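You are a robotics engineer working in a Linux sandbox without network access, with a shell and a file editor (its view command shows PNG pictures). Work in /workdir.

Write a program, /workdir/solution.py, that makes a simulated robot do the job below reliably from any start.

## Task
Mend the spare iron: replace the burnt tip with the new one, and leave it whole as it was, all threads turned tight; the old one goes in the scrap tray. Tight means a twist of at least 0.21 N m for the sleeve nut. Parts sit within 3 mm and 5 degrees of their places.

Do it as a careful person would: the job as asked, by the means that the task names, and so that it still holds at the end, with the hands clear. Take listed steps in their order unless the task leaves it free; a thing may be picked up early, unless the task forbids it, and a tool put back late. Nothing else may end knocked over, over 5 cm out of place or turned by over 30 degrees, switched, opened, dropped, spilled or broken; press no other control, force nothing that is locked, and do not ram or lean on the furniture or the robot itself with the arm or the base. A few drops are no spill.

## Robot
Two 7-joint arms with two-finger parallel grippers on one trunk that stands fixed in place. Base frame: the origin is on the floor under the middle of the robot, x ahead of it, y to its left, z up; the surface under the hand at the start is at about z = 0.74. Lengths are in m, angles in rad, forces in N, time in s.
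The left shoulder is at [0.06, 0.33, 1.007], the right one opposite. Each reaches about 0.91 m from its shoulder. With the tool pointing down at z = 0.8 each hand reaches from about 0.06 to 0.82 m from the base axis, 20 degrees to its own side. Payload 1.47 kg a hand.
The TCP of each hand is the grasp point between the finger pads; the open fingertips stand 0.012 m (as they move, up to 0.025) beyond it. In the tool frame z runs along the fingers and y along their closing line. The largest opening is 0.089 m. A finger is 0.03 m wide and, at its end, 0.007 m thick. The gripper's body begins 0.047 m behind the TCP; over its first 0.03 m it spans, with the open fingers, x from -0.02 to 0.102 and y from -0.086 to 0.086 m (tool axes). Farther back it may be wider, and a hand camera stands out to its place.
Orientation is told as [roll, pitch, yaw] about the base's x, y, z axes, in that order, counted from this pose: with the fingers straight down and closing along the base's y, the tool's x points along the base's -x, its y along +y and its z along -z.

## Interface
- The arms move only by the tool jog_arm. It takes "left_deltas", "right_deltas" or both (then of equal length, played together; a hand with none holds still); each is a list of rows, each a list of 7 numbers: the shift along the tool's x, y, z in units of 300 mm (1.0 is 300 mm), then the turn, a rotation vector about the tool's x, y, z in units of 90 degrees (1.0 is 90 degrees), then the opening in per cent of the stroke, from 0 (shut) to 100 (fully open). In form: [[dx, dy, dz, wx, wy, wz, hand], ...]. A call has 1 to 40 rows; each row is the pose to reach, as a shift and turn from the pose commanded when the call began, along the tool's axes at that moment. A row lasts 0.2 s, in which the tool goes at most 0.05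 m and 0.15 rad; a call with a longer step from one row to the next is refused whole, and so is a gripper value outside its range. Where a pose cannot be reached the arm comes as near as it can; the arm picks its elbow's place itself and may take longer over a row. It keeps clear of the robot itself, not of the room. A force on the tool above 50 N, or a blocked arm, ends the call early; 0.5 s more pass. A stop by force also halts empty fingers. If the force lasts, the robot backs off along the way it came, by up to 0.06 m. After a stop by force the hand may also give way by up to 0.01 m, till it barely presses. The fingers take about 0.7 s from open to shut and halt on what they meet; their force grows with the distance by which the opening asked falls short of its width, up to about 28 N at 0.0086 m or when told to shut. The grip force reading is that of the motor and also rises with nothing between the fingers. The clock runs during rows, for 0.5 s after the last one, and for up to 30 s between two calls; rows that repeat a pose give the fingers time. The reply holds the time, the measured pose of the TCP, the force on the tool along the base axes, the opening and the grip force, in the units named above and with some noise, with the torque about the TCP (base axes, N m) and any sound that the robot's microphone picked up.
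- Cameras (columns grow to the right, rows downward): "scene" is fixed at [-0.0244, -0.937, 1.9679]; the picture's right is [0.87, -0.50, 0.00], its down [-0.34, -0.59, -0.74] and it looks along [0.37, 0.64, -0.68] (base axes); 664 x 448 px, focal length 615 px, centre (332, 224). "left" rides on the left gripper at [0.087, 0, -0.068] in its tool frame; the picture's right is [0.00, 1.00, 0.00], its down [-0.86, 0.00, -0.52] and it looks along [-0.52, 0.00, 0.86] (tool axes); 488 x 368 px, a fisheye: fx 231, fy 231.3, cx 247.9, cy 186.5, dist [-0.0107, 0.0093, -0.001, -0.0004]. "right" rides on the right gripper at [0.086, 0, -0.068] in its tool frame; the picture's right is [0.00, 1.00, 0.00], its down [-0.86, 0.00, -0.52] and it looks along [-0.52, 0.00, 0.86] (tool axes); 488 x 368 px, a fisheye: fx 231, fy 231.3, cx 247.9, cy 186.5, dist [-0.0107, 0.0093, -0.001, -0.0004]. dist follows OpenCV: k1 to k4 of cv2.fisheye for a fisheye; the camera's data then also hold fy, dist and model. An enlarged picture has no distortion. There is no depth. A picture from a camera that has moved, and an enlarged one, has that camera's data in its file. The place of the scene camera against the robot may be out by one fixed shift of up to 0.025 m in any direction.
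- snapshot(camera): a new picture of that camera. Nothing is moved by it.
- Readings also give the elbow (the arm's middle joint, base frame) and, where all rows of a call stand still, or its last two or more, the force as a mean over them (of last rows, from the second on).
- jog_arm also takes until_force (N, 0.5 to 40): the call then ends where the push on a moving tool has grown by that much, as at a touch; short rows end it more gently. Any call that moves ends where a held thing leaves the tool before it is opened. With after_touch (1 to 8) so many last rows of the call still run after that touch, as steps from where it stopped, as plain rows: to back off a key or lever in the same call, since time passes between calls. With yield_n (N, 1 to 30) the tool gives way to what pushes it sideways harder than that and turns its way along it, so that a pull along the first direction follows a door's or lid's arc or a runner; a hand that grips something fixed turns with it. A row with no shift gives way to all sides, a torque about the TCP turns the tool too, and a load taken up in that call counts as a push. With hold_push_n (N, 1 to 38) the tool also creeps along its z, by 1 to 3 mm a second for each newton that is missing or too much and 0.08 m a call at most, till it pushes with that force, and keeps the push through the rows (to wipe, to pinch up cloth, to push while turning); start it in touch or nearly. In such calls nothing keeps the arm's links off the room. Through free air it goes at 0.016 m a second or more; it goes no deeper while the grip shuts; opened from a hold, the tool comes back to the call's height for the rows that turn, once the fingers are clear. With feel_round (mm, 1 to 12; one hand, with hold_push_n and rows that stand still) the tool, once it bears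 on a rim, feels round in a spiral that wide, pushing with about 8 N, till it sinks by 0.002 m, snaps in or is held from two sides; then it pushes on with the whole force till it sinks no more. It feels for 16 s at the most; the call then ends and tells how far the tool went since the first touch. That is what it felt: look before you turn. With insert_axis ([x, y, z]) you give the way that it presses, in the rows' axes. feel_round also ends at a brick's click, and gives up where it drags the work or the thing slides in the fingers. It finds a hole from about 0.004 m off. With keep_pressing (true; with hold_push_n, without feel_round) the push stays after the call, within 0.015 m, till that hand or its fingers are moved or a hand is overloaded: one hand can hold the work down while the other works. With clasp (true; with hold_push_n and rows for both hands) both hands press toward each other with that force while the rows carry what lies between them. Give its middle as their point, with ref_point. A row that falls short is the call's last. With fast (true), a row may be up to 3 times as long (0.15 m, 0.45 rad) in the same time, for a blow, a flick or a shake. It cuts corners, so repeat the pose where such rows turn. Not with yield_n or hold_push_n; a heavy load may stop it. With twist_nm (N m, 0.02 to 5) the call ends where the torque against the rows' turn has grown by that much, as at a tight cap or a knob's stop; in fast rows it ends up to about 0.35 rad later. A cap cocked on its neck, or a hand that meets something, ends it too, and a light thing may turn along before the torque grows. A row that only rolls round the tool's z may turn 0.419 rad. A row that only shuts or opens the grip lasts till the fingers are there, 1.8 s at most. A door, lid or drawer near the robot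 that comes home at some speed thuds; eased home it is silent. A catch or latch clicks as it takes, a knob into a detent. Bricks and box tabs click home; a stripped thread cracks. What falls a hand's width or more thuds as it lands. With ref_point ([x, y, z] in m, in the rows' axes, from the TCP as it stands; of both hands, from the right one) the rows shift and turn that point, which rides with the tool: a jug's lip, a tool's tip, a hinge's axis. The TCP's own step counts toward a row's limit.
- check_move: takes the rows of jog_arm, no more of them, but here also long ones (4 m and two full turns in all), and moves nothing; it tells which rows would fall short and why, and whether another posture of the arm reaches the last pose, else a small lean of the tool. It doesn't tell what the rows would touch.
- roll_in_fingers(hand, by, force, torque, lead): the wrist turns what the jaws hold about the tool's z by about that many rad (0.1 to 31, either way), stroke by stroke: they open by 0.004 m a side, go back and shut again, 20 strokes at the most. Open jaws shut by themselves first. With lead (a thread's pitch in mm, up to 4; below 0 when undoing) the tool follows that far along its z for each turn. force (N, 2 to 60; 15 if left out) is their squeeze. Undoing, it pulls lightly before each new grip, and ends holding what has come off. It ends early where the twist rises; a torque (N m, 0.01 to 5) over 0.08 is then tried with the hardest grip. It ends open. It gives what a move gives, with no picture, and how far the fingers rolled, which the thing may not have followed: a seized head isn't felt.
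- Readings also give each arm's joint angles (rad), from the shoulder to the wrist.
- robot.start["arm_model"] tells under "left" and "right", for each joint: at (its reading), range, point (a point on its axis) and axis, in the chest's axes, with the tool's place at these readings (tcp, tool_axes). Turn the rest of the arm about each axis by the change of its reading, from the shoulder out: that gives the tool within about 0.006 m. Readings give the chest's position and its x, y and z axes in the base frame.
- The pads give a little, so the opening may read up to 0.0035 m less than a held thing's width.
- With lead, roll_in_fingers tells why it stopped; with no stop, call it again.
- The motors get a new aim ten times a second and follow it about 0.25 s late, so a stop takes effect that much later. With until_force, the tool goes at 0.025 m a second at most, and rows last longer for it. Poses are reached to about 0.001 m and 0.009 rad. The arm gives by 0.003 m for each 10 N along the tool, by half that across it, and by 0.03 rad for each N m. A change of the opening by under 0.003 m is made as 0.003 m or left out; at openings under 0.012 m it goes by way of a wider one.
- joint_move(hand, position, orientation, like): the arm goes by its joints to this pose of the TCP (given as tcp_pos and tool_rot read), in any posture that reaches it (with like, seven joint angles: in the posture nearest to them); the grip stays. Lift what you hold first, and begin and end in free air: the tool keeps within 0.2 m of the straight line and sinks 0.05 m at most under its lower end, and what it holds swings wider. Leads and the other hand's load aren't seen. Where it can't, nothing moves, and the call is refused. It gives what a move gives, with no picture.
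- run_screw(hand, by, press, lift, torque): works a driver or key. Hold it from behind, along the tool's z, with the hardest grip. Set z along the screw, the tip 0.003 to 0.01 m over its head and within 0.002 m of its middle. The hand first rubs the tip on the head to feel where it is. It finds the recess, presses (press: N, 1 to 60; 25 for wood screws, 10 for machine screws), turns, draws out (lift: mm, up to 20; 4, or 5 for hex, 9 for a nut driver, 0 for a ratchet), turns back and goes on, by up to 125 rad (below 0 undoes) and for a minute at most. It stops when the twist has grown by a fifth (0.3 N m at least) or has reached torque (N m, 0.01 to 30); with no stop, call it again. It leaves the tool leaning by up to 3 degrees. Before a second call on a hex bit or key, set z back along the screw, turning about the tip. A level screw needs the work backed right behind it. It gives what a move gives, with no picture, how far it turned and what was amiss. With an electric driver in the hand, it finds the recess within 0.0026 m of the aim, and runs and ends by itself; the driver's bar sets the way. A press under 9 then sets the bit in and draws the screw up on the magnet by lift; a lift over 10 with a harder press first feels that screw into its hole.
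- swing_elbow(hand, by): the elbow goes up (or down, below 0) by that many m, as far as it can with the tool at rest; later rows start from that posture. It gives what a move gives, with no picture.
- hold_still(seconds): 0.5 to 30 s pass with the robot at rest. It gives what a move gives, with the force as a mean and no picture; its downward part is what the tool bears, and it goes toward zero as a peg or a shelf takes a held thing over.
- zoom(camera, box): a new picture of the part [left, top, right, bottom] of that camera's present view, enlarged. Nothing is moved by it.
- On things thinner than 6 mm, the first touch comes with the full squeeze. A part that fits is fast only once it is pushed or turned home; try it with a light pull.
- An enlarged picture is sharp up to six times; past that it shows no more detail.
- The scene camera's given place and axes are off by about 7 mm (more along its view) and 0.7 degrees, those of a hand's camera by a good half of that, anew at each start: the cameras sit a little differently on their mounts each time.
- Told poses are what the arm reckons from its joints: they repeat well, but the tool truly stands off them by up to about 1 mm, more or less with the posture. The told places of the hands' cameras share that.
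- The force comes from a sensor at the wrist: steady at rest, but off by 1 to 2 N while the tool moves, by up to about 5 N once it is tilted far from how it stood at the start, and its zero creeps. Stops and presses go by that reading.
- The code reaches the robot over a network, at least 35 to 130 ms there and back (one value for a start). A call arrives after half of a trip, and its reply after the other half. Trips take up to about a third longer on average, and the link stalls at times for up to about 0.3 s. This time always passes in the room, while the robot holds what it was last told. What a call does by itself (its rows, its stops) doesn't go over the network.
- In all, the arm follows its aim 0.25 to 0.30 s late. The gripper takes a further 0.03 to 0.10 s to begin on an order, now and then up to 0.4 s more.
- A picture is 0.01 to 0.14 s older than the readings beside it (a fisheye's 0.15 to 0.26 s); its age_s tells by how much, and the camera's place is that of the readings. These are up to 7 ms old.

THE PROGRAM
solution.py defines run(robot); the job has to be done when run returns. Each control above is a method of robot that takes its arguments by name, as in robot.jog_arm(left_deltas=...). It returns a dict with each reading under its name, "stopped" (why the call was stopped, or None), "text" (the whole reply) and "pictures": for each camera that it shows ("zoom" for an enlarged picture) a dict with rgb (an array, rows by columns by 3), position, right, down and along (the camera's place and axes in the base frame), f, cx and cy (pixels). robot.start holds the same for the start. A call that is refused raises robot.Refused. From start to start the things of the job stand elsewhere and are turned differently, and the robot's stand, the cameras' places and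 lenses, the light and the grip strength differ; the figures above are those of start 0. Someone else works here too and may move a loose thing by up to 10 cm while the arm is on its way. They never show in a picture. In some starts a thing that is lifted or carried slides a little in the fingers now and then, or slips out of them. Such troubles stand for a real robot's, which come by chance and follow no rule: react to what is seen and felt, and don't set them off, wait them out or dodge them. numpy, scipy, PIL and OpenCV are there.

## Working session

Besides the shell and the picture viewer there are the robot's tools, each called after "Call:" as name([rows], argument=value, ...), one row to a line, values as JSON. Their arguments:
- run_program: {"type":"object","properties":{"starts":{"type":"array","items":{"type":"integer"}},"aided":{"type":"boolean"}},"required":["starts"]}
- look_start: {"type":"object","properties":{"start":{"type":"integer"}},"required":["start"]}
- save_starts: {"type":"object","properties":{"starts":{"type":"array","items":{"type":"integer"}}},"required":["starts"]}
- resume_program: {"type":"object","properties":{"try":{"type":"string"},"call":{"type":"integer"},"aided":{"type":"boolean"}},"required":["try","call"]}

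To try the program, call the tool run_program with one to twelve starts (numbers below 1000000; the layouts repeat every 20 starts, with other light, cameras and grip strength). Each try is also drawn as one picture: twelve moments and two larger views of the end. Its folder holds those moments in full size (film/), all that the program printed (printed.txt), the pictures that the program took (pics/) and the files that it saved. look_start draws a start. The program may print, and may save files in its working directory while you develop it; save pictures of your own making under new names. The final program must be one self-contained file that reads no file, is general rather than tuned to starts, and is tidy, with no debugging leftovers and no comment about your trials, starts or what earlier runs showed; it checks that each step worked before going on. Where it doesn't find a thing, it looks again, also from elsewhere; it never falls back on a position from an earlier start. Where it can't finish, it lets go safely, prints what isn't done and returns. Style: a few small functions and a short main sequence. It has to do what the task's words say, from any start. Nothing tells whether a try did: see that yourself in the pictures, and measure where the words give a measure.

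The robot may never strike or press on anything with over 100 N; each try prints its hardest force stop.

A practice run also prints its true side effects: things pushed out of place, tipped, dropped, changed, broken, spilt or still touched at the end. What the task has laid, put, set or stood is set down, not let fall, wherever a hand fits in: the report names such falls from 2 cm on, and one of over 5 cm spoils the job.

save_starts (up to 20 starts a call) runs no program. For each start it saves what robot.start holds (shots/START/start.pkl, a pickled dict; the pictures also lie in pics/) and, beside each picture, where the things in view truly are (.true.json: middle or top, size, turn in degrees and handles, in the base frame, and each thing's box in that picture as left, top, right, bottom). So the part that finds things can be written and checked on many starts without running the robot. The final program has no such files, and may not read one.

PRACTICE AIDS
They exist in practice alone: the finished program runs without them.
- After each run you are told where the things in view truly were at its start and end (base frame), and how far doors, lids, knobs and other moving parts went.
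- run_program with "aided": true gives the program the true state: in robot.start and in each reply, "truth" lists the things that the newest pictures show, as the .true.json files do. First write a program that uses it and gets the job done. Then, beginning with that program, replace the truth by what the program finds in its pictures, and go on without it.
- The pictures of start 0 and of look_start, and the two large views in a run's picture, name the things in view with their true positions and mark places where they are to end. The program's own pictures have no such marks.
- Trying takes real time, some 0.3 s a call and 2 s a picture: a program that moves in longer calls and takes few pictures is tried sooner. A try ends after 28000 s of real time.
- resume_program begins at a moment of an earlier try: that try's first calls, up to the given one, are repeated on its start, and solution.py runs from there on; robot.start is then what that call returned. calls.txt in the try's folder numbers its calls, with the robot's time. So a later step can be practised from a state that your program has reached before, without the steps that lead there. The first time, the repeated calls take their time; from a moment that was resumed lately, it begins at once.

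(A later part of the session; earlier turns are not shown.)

Call:
run_program(starts=[35,36,37,38,39,40,41,42], aided=true)

```text
start 35: the program ran to its end; ended at 521 s after 317 calls; force stops 0; side effects: iron tip burnt was dropped, not set down; picture: runs/025_start35/film.png
truly, at the start (base frame, m): new tip middle [0.548, -0.153, 0.783], turned -12.0 degrees; tip sleeve middle [0.506, 0.067, 0.851], turned -45.0 degrees; sleeve nut middle [0.506, 0.067, 0.829], turned -45.0 degrees; burnt tip middle [0.506, 0.067, 0.861], turned -45.0 degrees; scrap tray top [0.383, 0.14, 0.744], turned -45.0 degrees; scrap tray middle [0.383, 0.14, 0.753], turned -45.0 degrees; leaflet middle [0.648, 0.198, 0.873], turned -52.0 degrees; tip stand middle [0.556, -0.114, 0.751], turned 78.0 degrees
truly, at the end (base frame, m): new tip middle [0.506, 0.067, 0.861], turned -12.0 degrees; tip sleeve middle [0.506, 0.067, 0.85], turned -40.0 degrees; sleeve nut middle [0.506, 0.067, 0.829], turned 73.0 degrees; burnt tip middle [0.384, 0.14, 0.75], turned 128.0 degrees; scrap tray top [0.383, 0.14, 0.744], turned -45.0 degrees; leaflet middle [0.648, 0.198, 0.873], turned -52.0 degrees; scrap tray middle [0.383, 0.14, 0.753], turned -45.0 degrees; tip stand middle [0.556, -0.114, 0.751], turned 78.0 degrees; door lever middle [0.503, 0.731, 1.021], turned to -0.0 degrees (shut 0.0, open 40.0); power supply switch middle [0.748, -0.072, 0.782], turned to -12.0 degrees (shut -12.0, open 12.0); black plug middle [0.726, -0.135, 0.746], turned -45.0 degrees; power supply middle [0.833, -0.055, 0.792], turned -45.0 degrees
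truly, parts that move: door lever turns from 0 (shut) to 40 (open) degrees: -0 at the start, -0 to -0 on the way, -0 at the end; power supply switch turns from -12 (shut) to 12 (open) degrees: -12 at the start, -12 to -12 on the way, -12 at the end
the burnt tip slipped out of the fingers
The iron has its new tip and is tight.

start 36: the program ran to its end; ended at 522 s after 312 calls; force stops 0; side effects: none; picture: runs/025_start36/film.png
truly, at the start (base frame, m): new tip middle [0.427, -0.059, 0.783], turned -116.0 degrees; tip sleeve middle [0.405, 0.09, 0.851], turned -90.0 degrees; sleeve nut middle [0.405, 0.09, 0.829], turned -90.0 degrees; burnt tip middle [0.405, 0.09, 0.861], turned -90.0 degrees; scrap tray top [0.37, 0.228, 0.744], turned -90.0 degrees; power supply switch middle [0.478, -0.179, 0.782], turned to -12.0 degrees (shut -12.0, open 12.0); tip stand middle [0.463, -0.076, 0.751], turned -26.0 degrees; black plug middle [0.418, -0.209, 0.746], turned -90.0 degrees; power supply middle [0.55, -0.228, 0.792], turned -90.0 degrees; black test lead middle [0.317, -0.24, 0.743]; black plug middle [0.424, -0.271, 0.746], turned -90.0 degrees; scrap tray middle [0.37, 0.228, 0.753], turned -90.0 degrees; red plug middle [0.425, -0.332, 0.746], turned -90.0 degrees; red test lead middle [0.317, -0.362, 0.743]; red plug middle [0.417, -0.394, 0.746], turned -90.0 degrees
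truly, at the end (base frame, m): new tip middle [0.405, 0.09, 0.861], turned -119.0 degrees; tip sleeve middle [0.405, 0.09, 0.85], turned -98.0 degrees; sleeve nut middle [0.405, 0.09, 0.829], turned 15.0 degrees; burnt tip middle [0.372, 0.23, 0.75], turned -81.0 degrees; scrap tray top [0.37, 0.228, 0.744], turned -90.0 degrees; scrap tray middle [0.37, 0.228, 0.753], turned -90.0 degrees; tip stand middle [0.463, -0.076, 0.751], turned -26.0 degrees; leaflet middle [0.7, 0.103, 0.873], turned -88.0 degrees; power supply switch middle [0.478, -0.179, 0.782], turned to -12.0 degrees (shut -12.0, open 12.0); black plug middle [0.418, -0.209, 0.746], turned -90.0 degrees; power supply middle [0.55, -0.228, 0.792], turned -90.0 degrees
truly, parts that move: power supply switch turns from -12 (shut) to 12 (open) degrees: -12 at the start, -12 to -12 on the way, -12 at the end
the sleeve nut slipped out of the fingers
the sleeve nut slipped out of the fingers
The iron has its new tip and is tight.

start 37: the program ran to its end; ended at 489 s after 291 calls; force stops 0; side effects: none; picture: runs/025_start37/film.png
truly, at the start (base frame, m): new tip middle [0.274, -0.118, 0.783], turned -63.0 degrees; tip sleeve middle [0.405, 0.04, 0.851], turned -90.0 degrees; sleeve nut middle [0.405, 0.04, 0.829], turned -90.0 degrees; burnt tip middle [0.405, 0.04, 0.861], turned -90.0 degrees; scrap tray top [0.37, 0.178, 0.744], turned -90.0 degrees; power supply switch middle [0.478, -0.229, 0.782], turned to -12.0 degrees (shut -12.0, open 12.0); power supply middle [0.55, -0.278, 0.792], turned -90.0 degrees; black plug middle [0.418, -0.259, 0.746], turned -90.0 degrees; black plug middle [0.424, -0.321, 0.746], turned -90.0 degrees; tip stand middle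 [0.309, -0.1, 0.751], turned 27.0 degrees; black test lead middle [0.317, -0.29, 0.743]; leaflet middle [0.574, 0.04, 0.873], turned -85.0 degrees; red plug middle [0.425, -0.382, 0.746], turned -90.0 degrees; scrap tray middle [0.37, 0.178, 0.753], turned -90.0 degrees; red test lead middle [0.317, -0.412, 0.743]; red plug middle [0.417, -0.444, 0.746], turned -90.0 degrees
truly, at the end (base frame, m): new tip middle [0.405, 0.04, 0.861], turned -62.0 degrees; tip sleeve middle [0.405, 0.04, 0.85], turned -83.0 degrees; sleeve nut middle [0.405, 0.04, 0.829], turned 6.0 degrees; burnt tip middle [0.371, 0.176, 0.75], turned -153.0 degrees; scrap tray top [0.37, 0.178, 0.744], turned -90.0 degrees; leaflet middle [0.574, 0.04, 0.873], turned -85.0 degrees; scrap tray middle [0.37, 0.178, 0.753], turned -90.0 degrees; tip stand middle [0.309, -0.1, 0.751], turned 27.0 degrees; power supply switch middle [0.478, -0.229, 0.782], turned to -12.0 degrees (shut -12.0, open 12.0); black plug middle [0.418, -0.259, 0.746], turned -90.0 degrees; power supply middle [0.55, -0.278, 0.792], turned -90.0 degrees
truly, parts that move: power supply switch turns from -12 (shut) to 12 (open) degrees: -12 at the start, -12 to -12 on the way, -12 at the end
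the sleeve nut slipped out of the fingers
The iron has its new tip and is tight.

start 38: the program ran to its end; ended at 579 s after 319 calls; force stops 0; side effects: none; picture: runs/025_start38/film.png
truly, at the start (base frame, m): new tip middle [0.319, -0.109, 0.783], turned -90.0 degrees; tip sleeve middle [0.405, -0.01, 0.851], turned -90.0 degrees; sleeve nut middle [0.405, -0.01, 0.829], turned -90.0 degrees; burnt tip middle [0.405, -0.01, 0.861], turned -90.0 degrees; scrap tray top [0.37, 0.128, 0.744], turned -90.0 degrees; power supply switch middle [0.478, -0.28, 0.782], turned to -12.0 degrees (shut -12.0, open 12.0); tip stand middle [0.359, -0.109, 0.751], turned 0.0 degrees; black plug middle [0.418, -0.309, 0.746], turned -90.0 degrees; scrap tray middle [0.37, 0.128, 0.753], turned -90.0 degrees; black test lead middle [0.316, -0.34, 0.743]; power supply middle [0.55, -0.328, 0.792], turned -90.0 degrees; black plug middle [0.424, -0.371, 0.746], turned -90.0 degrees; leaflet middle [0.632, -0.003, 0.873], turned -86.0 degrees
truly, at the end (base frame, m): new tip middle [0.405, -0.01, 0.861], turned -92.0 degrees; tip sleeve middle [0.405, -0.01, 0.85], turned -107.0 degrees; sleeve nut middle [0.405, -0.01, 0.829], turned -76.0 degrees; burnt tip middle [0.37, 0.132, 0.75], turned -85.0 degrees; scrap tray top [0.37, 0.128, 0.744], turned -90.0 degrees; leaflet middle [0.632, -0.003, 0.873], turned -86.0 degrees; tip stand middle [0.359, -0.109, 0.751], turned 0.0 degrees; scrap tray middle [0.37, 0.128, 0.753], turned -90.0 degrees; power supply switch middle [0.478, -0.28, 0.782], turned to -12.0 degrees (shut -12.0, open 12.0); black plug middle [0.418, -0.309, 0.746], turned -90.0 degrees; power supply middle [0.55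, -0.328, 0.792], turned -90.0 degrees
truly, parts that move: power supply switch turns from -12 (shut) to 12 (open) degrees: -12 at the start, -12 to -12 on the way, -12 at the end
the sleeve nut slipped out of the fingers
the sleeve nut slipped out of the fingers
the sleeve slipped out of the fingers
The iron has its new tip and is tight.

start 39: the program ran to its end; ended at 576 s after 336 calls; force stops 0; side effects: none; picture: runs/025_start39/film.png
truly, at the start (base frame, m): new tip middle [0.311, -0.055, 0.783], turned -61.0 degrees; tip sleeve middle [0.455, 0.09, 0.851], turned -90.0 degrees; sleeve nut middle [0.455, 0.09, 0.829], turned -90.0 degrees; burnt tip middle [0.455, 0.09, 0.861], turned -90.0 degrees; scrap tray top [0.42, 0.228, 0.744], turned -90.0 degrees; power supply switch middle [0.528, -0.179, 0.782], turned to -12.0 degrees (shut -12.0, open 12.0); tip stand middle [0.346, -0.036, 0.751], turned 29.0 degrees; scrap tray middle [0.42, 0.228, 0.753], turned -90.0 degrees; black plug middle [0.468, -0.209, 0.746], turned -90.0 degrees; black test lead middle [0.367, -0.24, 0.743]; black plug middle [0.474, -0.271, 0.746], turned -90.0 degrees; power supply middle [0.6, -0.228, 0.792], turned -90.0 degrees; red plug middle [0.475, -0.332, 0.746], turned -90.0 degrees; red test lead middle [0.367, -0.362, 0.743]; red plug middle [0.467, -0.394, 0.746], turned -90.0 degrees
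truly, at the end (base frame, m): new tip middle [0.455, 0.09, 0.861], turned -62.0 degrees; tip sleeve middle [0.455, 0.09, 0.85], turned -76.0 degrees; sleeve nut middle [0.455, 0.09, 0.829], turned 24.0 degrees; burnt tip middle [0.422, 0.228, 0.75], turned -85.0 degrees; scrap tray top [0.42, 0.228, 0.744], turned -90.0 degrees; scrap tray middle [0.42, 0.228, 0.753], turned -90.0 degrees; tip stand middle [0.346, -0.036, 0.751], turned 29.0 degrees; leaflet middle [0.742, 0.085, 0.873], turned -96.0 degrees; power supply switch middle [0.528, -0.179, 0.782], turned to -12.0 degrees (shut -12.0, open 12.0); black plug middle [0.468, -0.209, 0.746], turned -90.0 degrees; power supply middle [0.6, -0.228, 0.792], turned -90.0 degrees
truly, parts that move: power supply switch turns from -12 (shut) to 12 (open) degrees: -12 at the start, -12 to -12 on the way, -12 at the end
the new tip slipped out of the fingers
the sleeve nut slipped out of the fingers
The iron has its new tip and is tight.

start 40: the program ran to its end; ended at 489 s after 289 calls; force stops 0; side effects: none; picture: runs/025_start40/film.png
truly, at the start (base frame, m): new tip middle [0.552, -0.034, 0.783], turned -87.0 degrees; tip sleeve middle [0.505, 0.04, 0.851], turned -90.0 degrees; sleeve nut middle [0.505, 0.04, 0.829], turned -90.0 degrees; burnt tip middle [0.505, 0.04, 0.861], turned -90.0 degrees; scrap tray top [0.47, 0.178, 0.744], turned -90.0 degrees; scrap tray middle [0.47, 0.178, 0.753], turned -90.0 degrees; power supply switch middle [0.578, -0.23, 0.782], turned to -12.0 degrees (shut -12.0, open 12.0)
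truly, at the end (base frame, m): new tip middle [0.505, 0.04, 0.861], turned -80.0 degrees; tip sleeve middle [0.506, 0.04, 0.85], turned -102.0 degrees; sleeve nut middle [0.505, 0.04, 0.829], turned 37.0 degrees; burnt tip middle [0.471, 0.177, 0.75], turned -92.0 degrees; scrap tray top [0.47, 0.178, 0.744], turned -90.0 degrees; tip stand middle [0.592, -0.031, 0.751], turned 3.0 degrees; scrap tray middle [0.47, 0.178, 0.753], turned -90.0 degrees; leaflet middle [0.792, 0.052, 0.873], turned -89.0 degrees; power supply switch middle [0.578, -0.23, 0.782], turned to -12.0 degrees (shut -12.0, open 12.0); black plug middle [0.518, -0.259, 0.746], turned -90.0 degrees; power supply middle [0.65, -0.278, 0.792], turned -90.0 degrees
truly, parts that move: power supply switch turns from -12 (shut) to 12 (open) degrees: -12 at the start, -12 to -12 on the way, -12 at the end
the new tip slipped out of the fingers
The iron has its new tip and is tight.

start 41: the program ran to its end; ended at 487 s after 294 calls; force stops 0; side effects: none; picture: runs/025_start41/film.png
truly, at the start (base frame, m): new tip middle [0.466, -0.125, 0.783], turned -57.0 degrees; tip sleeve middle [0.455, 0.04, 0.851], turned -90.0 degrees; sleeve nut middle [0.455, 0.04, 0.829], turned -90.0 degrees; burnt tip middle [0.455, 0.04, 0.861], turned -90.0 degrees; scrap tray top [0.42, 0.178, 0.744], turned -90.0 degrees; power supply switch middle [0.528, -0.23, 0.782], turned to -12.0 degrees (shut -12.0, open 12.0); tip stand middle [0.499, -0.103, 0.751], turned 33.0 degrees; black plug middle [0.468, -0.259, 0.746], turned -90.0 degrees; power supply middle [0.6, -0.278, 0.792], turned -90.0 degrees; black test lead middle [0.366, -0.29, 0.743]; black plug middle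 [0.474, -0.321, 0.746], turned -90.0 degrees; scrap tray middle [0.42, 0.178, 0.753], turned -90.0 degrees; red plug middle [0.475, -0.382, 0.746], turned -90.0 degrees; leaflet middle [0.696, 0.025, 0.873], turned -90.0 degrees; red test lead middle [0.367, -0.412, 0.743]; red plug middle [0.467, -0.444, 0.746], turned -90.0 degrees
truly, at the end (base frame, m): new tip middle [0.455, 0.04, 0.861], turned -56.0 degrees; tip sleeve middle [0.455, 0.04, 0.85], turned -84.0 degrees; sleeve nut middle [0.455, 0.04, 0.829], turned 19.0 degrees; burnt tip middle [0.421, 0.178, 0.75], turned -65.0 degrees; scrap tray top [0.42, 0.178, 0.744], turned -90.0 degrees; leaflet middle [0.696, 0.025, 0.873], turned -90.0 degrees; scrap tray middle [0.42, 0.178, 0.753], turned -90.0 degrees; tip stand middle [0.499, -0.103, 0.751], turned 33.0 degrees; power supply switch middle [0.528, -0.23, 0.782], turned to -12.0 degrees (shut -12.0, open 12.0); black plug middle [0.468, -0.259, 0.746], turned -90.0 degrees; power supply middle [0.6, -0.278, 0.792], turned -90.0 degrees
truly, parts that move: power supply switch turns from -12 (shut) to 12 (open) degrees: -12 at the start, -12 to -12 on the way, -12 at the end
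the sleeve slipped out of the fingers
The iron has its new tip and is tight.

start 42: the program ran to its end; ended at 583 s after 344 calls; force stops 0; side effects: none; picture: runs/025_start42/film.png
truly, at the start (base frame, m): new tip middle [0.378, -0.156, 0.783], turned -108.0 degrees; tip sleeve middle [0.405, -0.01, 0.851], turned -90.0 degrees; sleeve nut middle [0.405, -0.01, 0.829], turned -90.0 degrees; burnt tip middle [0.405, -0.01, 0.861], turned -90.0 degrees; scrap tray top [0.296, -0.035, 0.744], turned 169.0 degrees; power supply switch middle [0.478, -0.279, 0.782], turned to -12.0 degrees (shut -12.0, open 12.0); power supply middle [0.55, -0.328, 0.792], turned -90.0 degrees; black plug middle [0.418, -0.309, 0.746], turned -90.0 degrees; black plug middle [0.424, -0.371, 0.746], turned -90.0 degrees; red plug middle [0.425, -0.432, 0.746], turned -90.0 degrees; black test lead middle [0.317, -0.34, 0.743]; tip stand middle [0.416, -0.169, 0.751], turned -18.0 degrees; test box middle [0.555, -0.525, 0.801], turned -90.0 degrees; red plug middle [0.417, -0.494, 0.746], turned -90.0 degrees; red test lead middle [0.317, -0.462, 0.743]; scrap tray middle [0.296, -0.035, 0.753], turned 169.0 degrees
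truly, at the end (base frame, m): new tip middle [0.405, -0.01, 0.861], turned -87.0 degrees; tip sleeve middle [0.405, -0.01, 0.85], turned -86.0 degrees; sleeve nut middle [0.405, -0.01, 0.829], turned 26.0 degrees; burnt tip middle [0.296, -0.035, 0.749], turned -76.0 degrees; scrap tray top [0.295, -0.035, 0.744], turned 170.0 degrees; scrap tray middle [0.295, -0.035, 0.753], turned 170.0 degrees; leaflet middle [0.658, -0.031, 0.873], turned -89.0 degrees; tip stand middle [0.416, -0.169, 0.751], turned -18.0 degrees; power supply switch middle [0.478, -0.279, 0.782], turned to -12.0 degrees (shut -12.0, open 12.0); black plug middle [0.418, -0.309, 0.746], turned -90.0 degrees; power supply middle [0.55, -0.328, 0.792], turned -90.0 degrees
truly, parts that move: power supply switch turns from -12 (shut) to 12 (open) degrees: -12 at the start, -12 to -12 on the way, -12 at the end
the burnt tip slipped out of the fingers
the new tip slipped out of the fingers
The iron has its new tip and is tight.
```

```bash
cd /workdir; awk '/DROPPED burnt/{c=1} c' runs/025_start35/log.txt | grep -E 'burnt tip \[|PLACE|choose|until_force.: 3|>> (pick|lay|put)' | head -16 | cut -c1-150; echo;  awk '/DROPPED burnt/{c=1} c' runs/025_start42/log.txt | grep -E 'burnt tip \[|PLACE|choose|until_force.: 3|>> (pick|lay|put)' | head -16 | cut -c1-150; for r in 025_start35 025_start42; do grep -B4 'DROPPED burnt' runs/$r/log.txt | cut -c1-130; done
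```

```text
   PLACE burnt tip ([0.3602, 0.1174, 0.7494],[0.7518, 0.6594, 0.0])
>> pick burnt tip
<< choose (([0.3752, 0.1306, 0.7689],-2.422,0,0.0107),4) 
 #178 jog_ t269 n24 g26 {'until_force': 3.0} p 0.3741 0.1315 0.7694 r -0.003 -0.002 -2.421 F 0.0 0.1 1.0 T 0.0 w 0.0224 0.0 q7 -0.003 | stopped in row
      HELD burnt tip [0.0115, 0.0001, 0.0213] tilt 90 yaw 131.0
>> lay_in_tray
<< choose (([0.3764, 0.1332, 0.77],-2.484,0,0.0108),5.462) 
 #190 jog_ t285 n25 g0 {'until_force': 3.0} p 0.3737 0.1337 0.7703 r 0.0 0.0 -2.484 F 0.0 0.2 0.8 T 0.0 w 0.0108 27.7 q7 0.089 | stopped in row 10 (ri
   PLACE burnt tip ([0.36, 0.1207, 0.7494],[0.7961, 0.6052, 0.0])
>> put_on new tip
>> pick new tip 1
<< choose (([0.5484, -0.1548, 0.793],-1.905,0,0.0107),0.5716) 
>> put_on new tip
>> put_on sleeve
>> pick sleeve 1
<< choose (([0.4711, -0.0829, 0.778],0.09114,0,0.0145),0.02734) 

      TRUE burnt tip [0.293, -0.001, 0.749] tilt 90 yaw -78.0
   PLACE burnt tip ([0.2627, -0.0064, 0.7494],[0.982, 0.1889, 0.0])
>> pick burnt tip
<< choose (([0.2867, -0.0068, 0.7689],0.19,0,0.0107),8.7) 
 #181 jog_ t277 n24 g26 {'until_force': 3.0} p 0.2863 -0.0081 0.7689 r 0.0 0.0 0.194 F -0.4 -0.4 0.0 T -0.01 w 0.0224 0.1 q7 -2.255 | stopped in row 1
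      HELD burnt tip [-0.008, 0.0006, 0.0209] tilt 90 yaw -79.0
>> lay_in_tray
<< choose (([0.2878, -0.0364, 0.7699],0.2482,0,0.0108),5.366) 
 #193 jog_ t294 n25 g0 {'until_force': 3.0} p 0.2883 -0.0367 0.7699 r 0.003 0.0 0.243 F -0.5 -0.4 -0.5 T 0.01 w 0.0108 27.8 q7 -2.41 | stopped in row 
      TRUE burnt tip [0.296, -0.035, 0.749] tilt 90 yaw -76.0
   PLACE burnt tip ([0.2653, -0.0412, 0.7494],[0.9737, 0.228, 0.0])
>> put_on new tip
>> pick new tip 1
<< choose (([0.3783, -0.1565, 0.793],0.04923,0,0.0107),0.01477) 
>> put_on new tip
>> pick new tip 1
 #158 jog_ t238 n4 g0  p 0.382 0.1382 0.9553 r 0.0 -0.248 -2.423 F 0.7 0.5 -0.3 T 0.0 w 0.0108 27.8 q7 0.096 
      HELD burnt tip [0.0052, 0.0007, 0.0124] tilt 74 yaw -48.0
 #159 jog_ t239 n2 g26  p 0.3822 0.1381 0.9554 r -0.002 -0.25 -2.421 F 0.11 -0.02 0.04 T 0.0 w 0.0229 0.0 q7 0.096  heard: thud
      TRUE burnt tip [0.383, 0.139, 0.75] tilt 90 yaw 131.0
### DROPPED burnt tip
 #161 jog_ t247 n2 g0  p 0.3466 -0.0272 0.9551 r -0.001 0.251 -2.403 F -0.2 0.5 -0.7 T -0.03 w 0.0108 27.7 q7 -0.145 
      HELD burnt tip [0.0048, -0.0002, 0.0116] tilt 46 yaw -82.0
 #162 jog_ t248 n2 g26  p 0.3467 -0.027 0.955 r -0.001 0.251 -2.403 F -0.21 0.15 -0.18 T -0.02 w 0.0227 0.1 q7 -0.145  heard: thud
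      TRUE burnt tip [0.295, -0.012, 0.75] tilt 90 yaw -78.0
### DROPPED burnt tip
```

```bash
cd /workdir && ls && wc -l dev/core.py && sed -n 1,330p dev/core.py
```

```text
R.pkl
__pycache__
brief.sh
build.sh
cal.pkl
dev
ed.py
grid.py
m_left.png
m_right.png
mont.py
pics
res.sh
runs
shots
solution.py
start0
t1.py
t10.py
t11.py
t12.py
t13.py
t14.py
t15.py
t16.py
t17.py
t18.py
t2.py
t3.py
t4.py
t5.py
t6.py
t7.py
t8.py
t9.py
tru.py
v.png
v2.png
949 dev/core.py
"""Mend the spare iron: nut and sleeve off, burnt tip into the tray, new tip on, sleeve and nut back."""
from collections import namedtuple
from itertools import product

import cv2
import numpy as np
from scipy import ndimage
from scipy.optimize import least_squares
from scipy.spatial.transform import Rotation

UP = np.array([0.0, 0.0, 1.0])
TABLE, TRAY_FLOOR, PLATE, TRAY_RIM, BLOCK = 0.74, 0.744, 0.752, 0.766, 0.775
SEAT, THREAD_END, THREAD_START = 0.83, 0.8214, 0.8275
TRAVEL, OVERVIEW, SHOULDER = 0.955, 1.07, np.array([0.06, -0.33])
FINGER, PINCH, CLEARANCE, WIDE_OPEN = 0.025, 0.014, 0.012, 0.089
PITCH, STROKE, TORQUE = 0.001, 4.5, 0.3
LOW_TILT, HIGH_TILT = -np.pi / 6, np.pi / 3
CELL = 0.002

# A profile is (height, radius) in mm. width is what the jaws read, grip the height at which they pinch,
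# seat the height of the foot on the iron, sag the slope of the axis when the part lies on its side.
Part = namedtuple("Part", "name profile width length grip seat sag")
NUT = Part("sleeve nut", ((3, 10.3), (0, 10.3), (0, 14.85), (13.75, 14.85), (14.8, 13.95), (14.8, 7.7), (11, 7.7)),
           0.0299, 0.0148, 0.012, THREAD_START, 0.0)
SLEEVE = Part("sleeve", ((0, 0), (0, 9.55), (2.15, 9.55), (2.15, 7.3), (39.25, 7.3), (41, 6.15), (41, 4.45)),
              0.0145, 0.041, 0.024, SEAT, -0.06)
NEW_TIP = Part("new tip", ((0, 0), (0, 5.4), (36.85, 5.4), (37.8, 4.7), (42.6, 4.7), (62, 0.7), (62, 0)),
               0.0107, 0.062, 0.027, SEAT, 0.0)
OLD_TIP = NEW_TIP._replace(name="burnt tip")
IRON = ((-8.65, 0), (-8.65, 14.85), (5.1, 14.85), (6.15, 13.95), (6.15, 7.3), (39.25, 7.3), (41, 6.15),
        (41, 4.6), (42.6, 4.7), (62, 0.7), (62, 0))

# A pose of the hand, with the width of what it pinches there.
Grip = namedtuple("Grip", "tcp yaw tilt width")
# How well a part's outline fits a picture with its foot and axis so.
Fit = namedtuple("Fit", "score foot axis")


class Trouble(Exception):
    """A step did not work."""


def unit(v):
    return v / np.maximum(np.linalg.norm(v, axis=-1, keepdims=True), 1e-12)


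def span(half, step):
    return np.arange(-round(half / step), round(half / step) + 1) * step


def grid(*axes):
    return np.stack(np.meshgrid(*axes, indexing="ij"), -1).reshape(-1, len(axes))


def at(point, z):
    return np.array([point[0], point[1], z])


def sheet(centre, z):
    """A level square of points, laid out like a picture."""
    side = span(0.36, CELL)
    return at(centre, z) + grid(side, side, [0]).reshape(len(side), len(side), 3)


def attitude(yaw, tilt=0.0):
    """Tool axes as columns; a positive tilt raises the camera's side."""
    return Rotation.from_euler("yz", [tilt, yaw]).as_matrix() @ np.diag([-1.0, 1.0, -1.0])


def yaw_range(point):
    """The yaws that the right wrist can take over a point."""
    bearing = np.arctan2(*(point[:2] - SHOULDER)[::-1])
    return bearing - 5.85, bearing - 0.45


def row(shift, turn, opening):
    """A row in the robot's units."""
    return [*map(float, shift / 0.3), *map(float, turn / (np.pi / 2)), float(min(opening / WIDE_OPEN, 1) * 100)]


class View:
    """A hand camera's picture; fix holds the shift and turn of the camera on its mount, and a shift of the arm."""

    def __init__(self, picture, fix):
        self.picture, self.fix = picture, fix
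        self.told = np.array([picture["right"], picture["down"], picture["along"]], float)
        self.fisheye = picture.get("model") == "fisheye"
        smooth = cv2.GaussianBlur(picture["rgb"].astype(np.float32), (0, 0), 0.8 if self.fisheye else 1.2)
        self.light = np.log(smooth + 12)
        self.hue = self.light - self.light.mean(2, keepdims=True)
        across, down = (cv2.Sobel(self.light, cv2.CV_32F, *d, scale=1 / 8) for d in ((1, 0), (0, 1)))
        field = ((across + 1j * down) ** 2).mean(2)
        field /= cv2.dilate(np.abs(field), np.ones((3, 3))) + 0.02 ** 2
        self.edges = np.dstack([field.real, field.imag]).astype(np.float32)

    @property
    def axes(self):
        return Rotation.from_rotvec(self.fix[3:6]).as_matrix() @ self.told

    @property
    def eye(self):
        return self.picture["position"] + self.fix[:3] @ self.told + self.fix[6:]

    def project(self, points):
        """Pixels as complex numbers."""
        q, lens = (points - self.eye) @ self.axes.T, self.picture
        if self.fisheye:
            radius = np.hypot(q[..., 0], q[..., 1]) + 1e-9
            angle = np.arctan2(radius, q[..., 2])
            scale = angle * np.polyval([*lens["dist"][::-1], 1], angle ** 2) / radius
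        else:
            scale = 1 / np.maximum(q[..., 2], 1e-3)
        return (lens["cx"] + lens["f"] * scale * q[..., 0]
                + 1j * (lens["cy"] + lens.get("fy", lens["f"]) * scale * q[..., 1]))

    def cast(self, points, z):
        """Where the rays through the points meet a level."""
        return self.eye + (points - self.eye) * (z - self.eye[2]) / (points[..., 2:] - self.eye[2])

    def sample(self, image, points):
        pixels = self.project(points).astype(np.complex64) - (0.5 + 0.5j)
        return cv2.remap(image, pixels.real.copy(), pixels.imag.copy(), cv2.INTER_LINEAR)

    def match(self, profile, foot, shifts, axis=UP):
        """Where among the shifts the picture's edges follow a turned part's outline best, and how well."""
        points, tangents = outline(profile, foot, axis, self.eye)
        turn = -np.exp(2j * np.angle(self.project(points + 1e-4 * tangents) - self.project(points)))
        normals = np.c_[turn.real, turn.imag].astype(np.float32) / len(turn)
        scores = np.concatenate([np.tensordot(self.sample(self.edges, points + some[:, None]), normals)
                                 for some in np.array_split(shifts, len(shifts) // 2000 + 1)])
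        return foot + shifts[scores.argmax()], scores.max()

    def find(self, profile, foot, half, axis=UP):
        for reach, step in ((half, 0.0007), (0.001, 0.0002)):
            foot, score = self.match(profile, foot, grid(span(reach, step), span(reach, step), [0]), axis)
        return foot, score


def outline(profile, foot, axis, eye, gap=0.0015):
    """Points and tangents of the silhouette and the rims of a turned part, as seen from the eye."""
    corners = np.array(profile) / 1000
    walls = np.diff(corners, axis=0)
    eye_height = (eye - foot) @ axis
    toward = eye - foot - eye_height * axis
    distance = np.linalg.norm(toward) + 1e-9
    frame = np.array([toward / distance, np.cross(axis, toward / distance), axis])
    points, tangents = [], []
    for i, (rise, flare) in enumerate(walls):
        count = round(rise / gap)
        for height, radius in corners[i] + np.outer((np.arange(count) + 0.5) / max(count, 1), walls[i]):
            cos = (radius + flare / rise * (eye_height - height)) / distance
            for sin in np.array([-1, 1]) * np.sqrt(1 - cos * cos) if abs(cos) < 1 else ():
                points.append([radius * cos, radius * sin, height])
                tangents.append([flare * cos, flare * sin, rise])
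        height, radius = corners[i]
        convex = walls[i - 1, 1] * rise > walls[i - 1, 0] * flare
        for angle in np.linspace(0, 2 * np.pi, int(2 * np.pi * radius / gap) if i else 0, endpoint=False):
            facing = walls[i - 1:i + 1] @ [distance * np.cos(angle) - radius, height - eye_height] > 0
            if facing.any() if convex else facing.all():
                points.append([radius * np.cos(angle), radius * np.sin(angle), height])
                tangents.append([-np.sin(angle), np.cos(angle), 0])
    points = np.array(points)
    rays = points + np.linspace(0.001, 0.06, 30)[:, None, None] * unit([distance, 0, eye_height] - points)
    solid = np.interp(rays[..., 2], *corners[1:corners[:, 0].argmax() + 1].T, 0, 0)
    seen = (np.hypot(rays[..., 0], rays[..., 1]) > solid - 0.0005).all(0)
    return foot + points[seen] @ frame, unit(np.array(tangents))[seen] @ frame


class Hand:
    """The right hand. pos and rot reckon the commanded pose, which the readings only scatter around."""

    def __init__(self, robot):
        self.robot, self.reply = robot, robot.start
        self.pos, self.rot = self.measured()
        self.yaw, self.tilt = self.reply["right_tool_rot"][2], 0.0
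        self.opening, self.doubt, self.astray = self.reply["right_gripper_width"], 1.0, False
        self.fix, self.lens = np.zeros(9), robot.start["pictures"]["right"]
        self.mount = (self.lens["position"] - self.pos) @ self.rot
        self.mount_axes = View(self.lens, self.fix).told @ self.rot
        self.held, self.hold, self.width = None, None, 0.0

    def measured(self):
        rot = Rotation.from_euler("xyz", self.reply["right_tool_rot"]).as_matrix() @ attitude(0)
        return np.array(self.reply["right_tcp_pos"]), rot

    def resync(self):
        """Take the readings for the commanded pose, after a call that chose its own end."""
        (self.pos, self.rot), self.doubt = self.measured(), 4.0
        wrist = self.reply["right_joint angles"][6]
        rough = np.mean(yaw_range(self.pos)) - wrist
        self.yaw = rough + (self.reply["right_tool_rot"][2] - rough + np.pi) % (2 * np.pi) - np.pi

    def jog(self, steps, **options):
        """Play rows of (shift, turn) in the tool's axes; tells whether the call was stopped."""
        self.reply = self.robot.jog_arm(right_deltas=[row(*step, self.opening) for step in steps], **options)
        pos, rot = self.measured()
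        self.pos = self.pos + self.rot @ steps[-1][0]
        self.rot = self.rot @ Rotation.from_rotvec(steps[-1][1]).as_matrix()
        self.astray = np.linalg.norm(pos - self.pos) > 0.006 or np.abs(rot - self.rot).max() > 0.06
        stopped = bool(self.reply["stopped"])
        if stopped or self.astray or "hold_push_n" in options:
            self.resync()
        elif pos[2] > 0.9 or self.opening > self.reply["right_gripper_width"] - 0.001:
            self.doubt += (max(np.linalg.norm(pos - self.pos) - 0.0013, 0) / 0.0004) ** 2
            gain = self.doubt / (self.doubt + 1)
            self.pos += gain * (pos - self.pos)
            self.rot = Rotation.from_matrix([self.rot, rot]).mean([1 - gain, gain]).as_matrix()
            self.doubt = gain + 0.03
        if self.held and self.reply["right_gripper_width"] < min(self.width, self.held.width) - 0.003:
            lost, self.held = self.held, None
            self.grip(self.width + CLEARANCE)
            raise Trouble(f"the {lost.name} slipped out of the fingers")
        return stopped

    def move(self, pos, yaw=None, tilt=None, step=0.04, rest=0, **options):
        """Go straight to a pose, in rows of the given length, and rest there for some rows."""
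        if yaw is not None and abs(yaw - self.yaw) > 1.0:
            self.roll(self.yaw - np.clip(yaw, *yaw_range(self.pos)))
        self.yaw, self.tilt = self.yaw if yaw is None else yaw, self.tilt if tilt is None else tilt
        shift = (pos - self.pos) @ self.rot
        turn = Rotation.from_matrix(self.rot.T @ attitude(self.yaw, self.tilt)).as_rotvec()
        count = int(np.clip(max(np.linalg.norm(shift) / step, np.linalg.norm(turn) / 0.13) + 1, 1, 40 - rest))
        shares = np.minimum(np.arange(1, count + rest + 1) / count, 1)
        return self.jog([(share * shift, share * turn) for share in shares], **options)

    def roll(self, angle, sink=0.0, **options):
        """Turn about the tool's z; a positive angle tightens."""
        count = int(abs(angle) / 0.41) + 1
        self.yaw -= angle
        return self.jog([(UP * sink * k / count, UP * angle * k / count) for k in range(1, count + 1)], **options)

    def route(self, pos, yaw, tilt):
        """Up, across and down again; the hand tilts only on the spot, or else the wrist may flip over."""
        start, end = (at(point, max(point[2], TRAVEL)) for point in (self.pos, pos))
        legs = [(start, self.yaw, self.tilt, self.pos[2] < TRAVEL - 0.01), (start, self.yaw, 0.0, self.tilt),
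                (end, yaw, 0.0, True), (end, yaw, tilt, tilt), (pos, yaw, tilt, pos[2] < TRAVEL)]
        return [pose for *pose, needed in legs if needed]

    def travel(self, pos, yaw=None, tilt=0.0):
        """Go to a pose above everything that stands on the bench; an arm that falls short starts afresh."""
        poses = self.route(pos, np.clip(self.yaw, *yaw_range(pos)) if yaw is None else yaw, tilt)
        for pose in poses:
            if self.move(*pose, rest=2 * (pose is poses[-1])):
                raise Trouble("the arm was stopped on its way")
            if self.astray:
                self.go_home()
                raise Trouble("the arm fell short of its aim")

    def go_home(self):
        start = self.robot.start
        self.feel(max(self.pos[2], TRAVEL), 12.0, 0.005)
        self.reply = self.robot.joint_move(hand="right", position=start["right_tcp_pos"],
                                           orientation=start["right_tool_rot"], like=start["right_joint angles"])
        self.tilt = 0.0
        self.resync()

    def feel(self, z, force=4.0, step=0.0025):
        """Go up or down gently; tells whether something was in the way."""
        return self.move(at(self.pos, z), step=step, until_force=force)

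    def touch_down(self, z):
        """Come down till something bears, at about the given height; tells how far above it that was."""
        if self.feel(z + 0.012, step=0.005) or self.feel(TABLE + 0.005, 3.0, 0.0015):
            return self.pos[2] - z
        raise Trouble("the hand met nothing to bear on")

    def grip(self, opening):
        self.opening = opening
        self.jog([(np.zeros(3), np.zeros(3))] * 2)
        return self.reply["right_gripper_width"]

    def release(self):
        self.held = None
        self.grip(self.width + CLEARANCE)
        self.feel(self.pos[2] + 0.05, 6.0, 0.005)

    def reaches(self, grip):
        """Whether the arm can travel to a pose; its roll may be over half a turn."""
        rows = []
        for pos, yaw, tilt in self.route(*grip[:3]):
            turn = Rotation.from_matrix(self.rot.T @ attitude(yaw, tilt)).as_rotvec()
            turn = min(turn, turn - 2 * np.pi * unit(turn), key=lambda way: abs(way[2] - self.yaw + yaw))
            rows.append(row((pos - self.pos) @ self.rot, turn, self.opening))
        return "fall short" not in self.robot.check_move(right_deltas=rows)["text"]

    def glance(self):
        return View(self.robot.snapshot(camera="right")["pictures"]["right"], self.fix)

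    def zoom(self, point, half):
        """An enlarged picture of what lies within half of the point."""
        pos, rot = self.measured()
        eye, axes = pos + rot @ self.mount, self.mount_axes @ rot.T
        aim = View({**self.lens, "position": eye, **dict(zip(("right", "down", "along"), axes))}, self.fix)
        middle, reach = aim.project(point), max(41, self.lens["f"] * half / np.linalg.norm(point - eye))
        height, width = self.lens["rgb"].shape[:2]
        box = np.clip(np.array([middle.real, middle.imag] * 2) + reach * np.array([-1, -1, 1, 1]),
                      0, [width, height] * 2)
        return View(self.robot.zoom(camera="right", box=[int(v) for v in box])["pictures"]["zoom"], self.fix)


def peaks(score, cells, count, apart):
    """The places of the highest scores, some way apart."""
    score = score.copy()
    for _ in range(count):
        best = cells.reshape(-1, 3)[score.argmax()]
        score[np.linalg.norm(cells - best, axis=-1) < apart] = -np.inf
        yield best


def iron_guesses(views):
    """Places where every view shows brass at the nut's height over blue at the block's, best first."""
    middle = np.mean([view.eye for view in views], 0) + [0.1, 0, 0]
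    cells, score = sheet(middle, SEAT), np.inf
    for view in views:
        red, green, blue = np.moveaxis(view.hue - np.median(view.hue, (0, 1)), 2, 0)
        brass = cv2.blur(view.sample(np.clip(np.minimum(red, green) - blue, 0, 0.6), cells), (13, 13))
        block = cv2.blur(view.sample(np.clip(blue - red - 0.2, 0, 0.3), sheet(middle, 0.772)), (35, 35))
        score = np.minimum(score, brass * (block + 0.02))
    return peaks(score, cells, 3, 0.03)


def calibrate(views, iron):
    """Fit the iron's axis and the camera's fix to where the iron appears in views from all round."""
    seen = []
    for view in views:
        foot, _ = view.find(IRON, iron, 0.012)
        shifts = grid(span(0.001, 0.0002), span(0.001, 0.0002), span(0.008, 0.001))
        foot, _ = view.match(IRON, foot, shifts @ np.array([[1, 0, 0], [0, 1, 0], unit(foot - view.eye)]))
        seen.append((foot - view.eye) @ view.axes.T)
```

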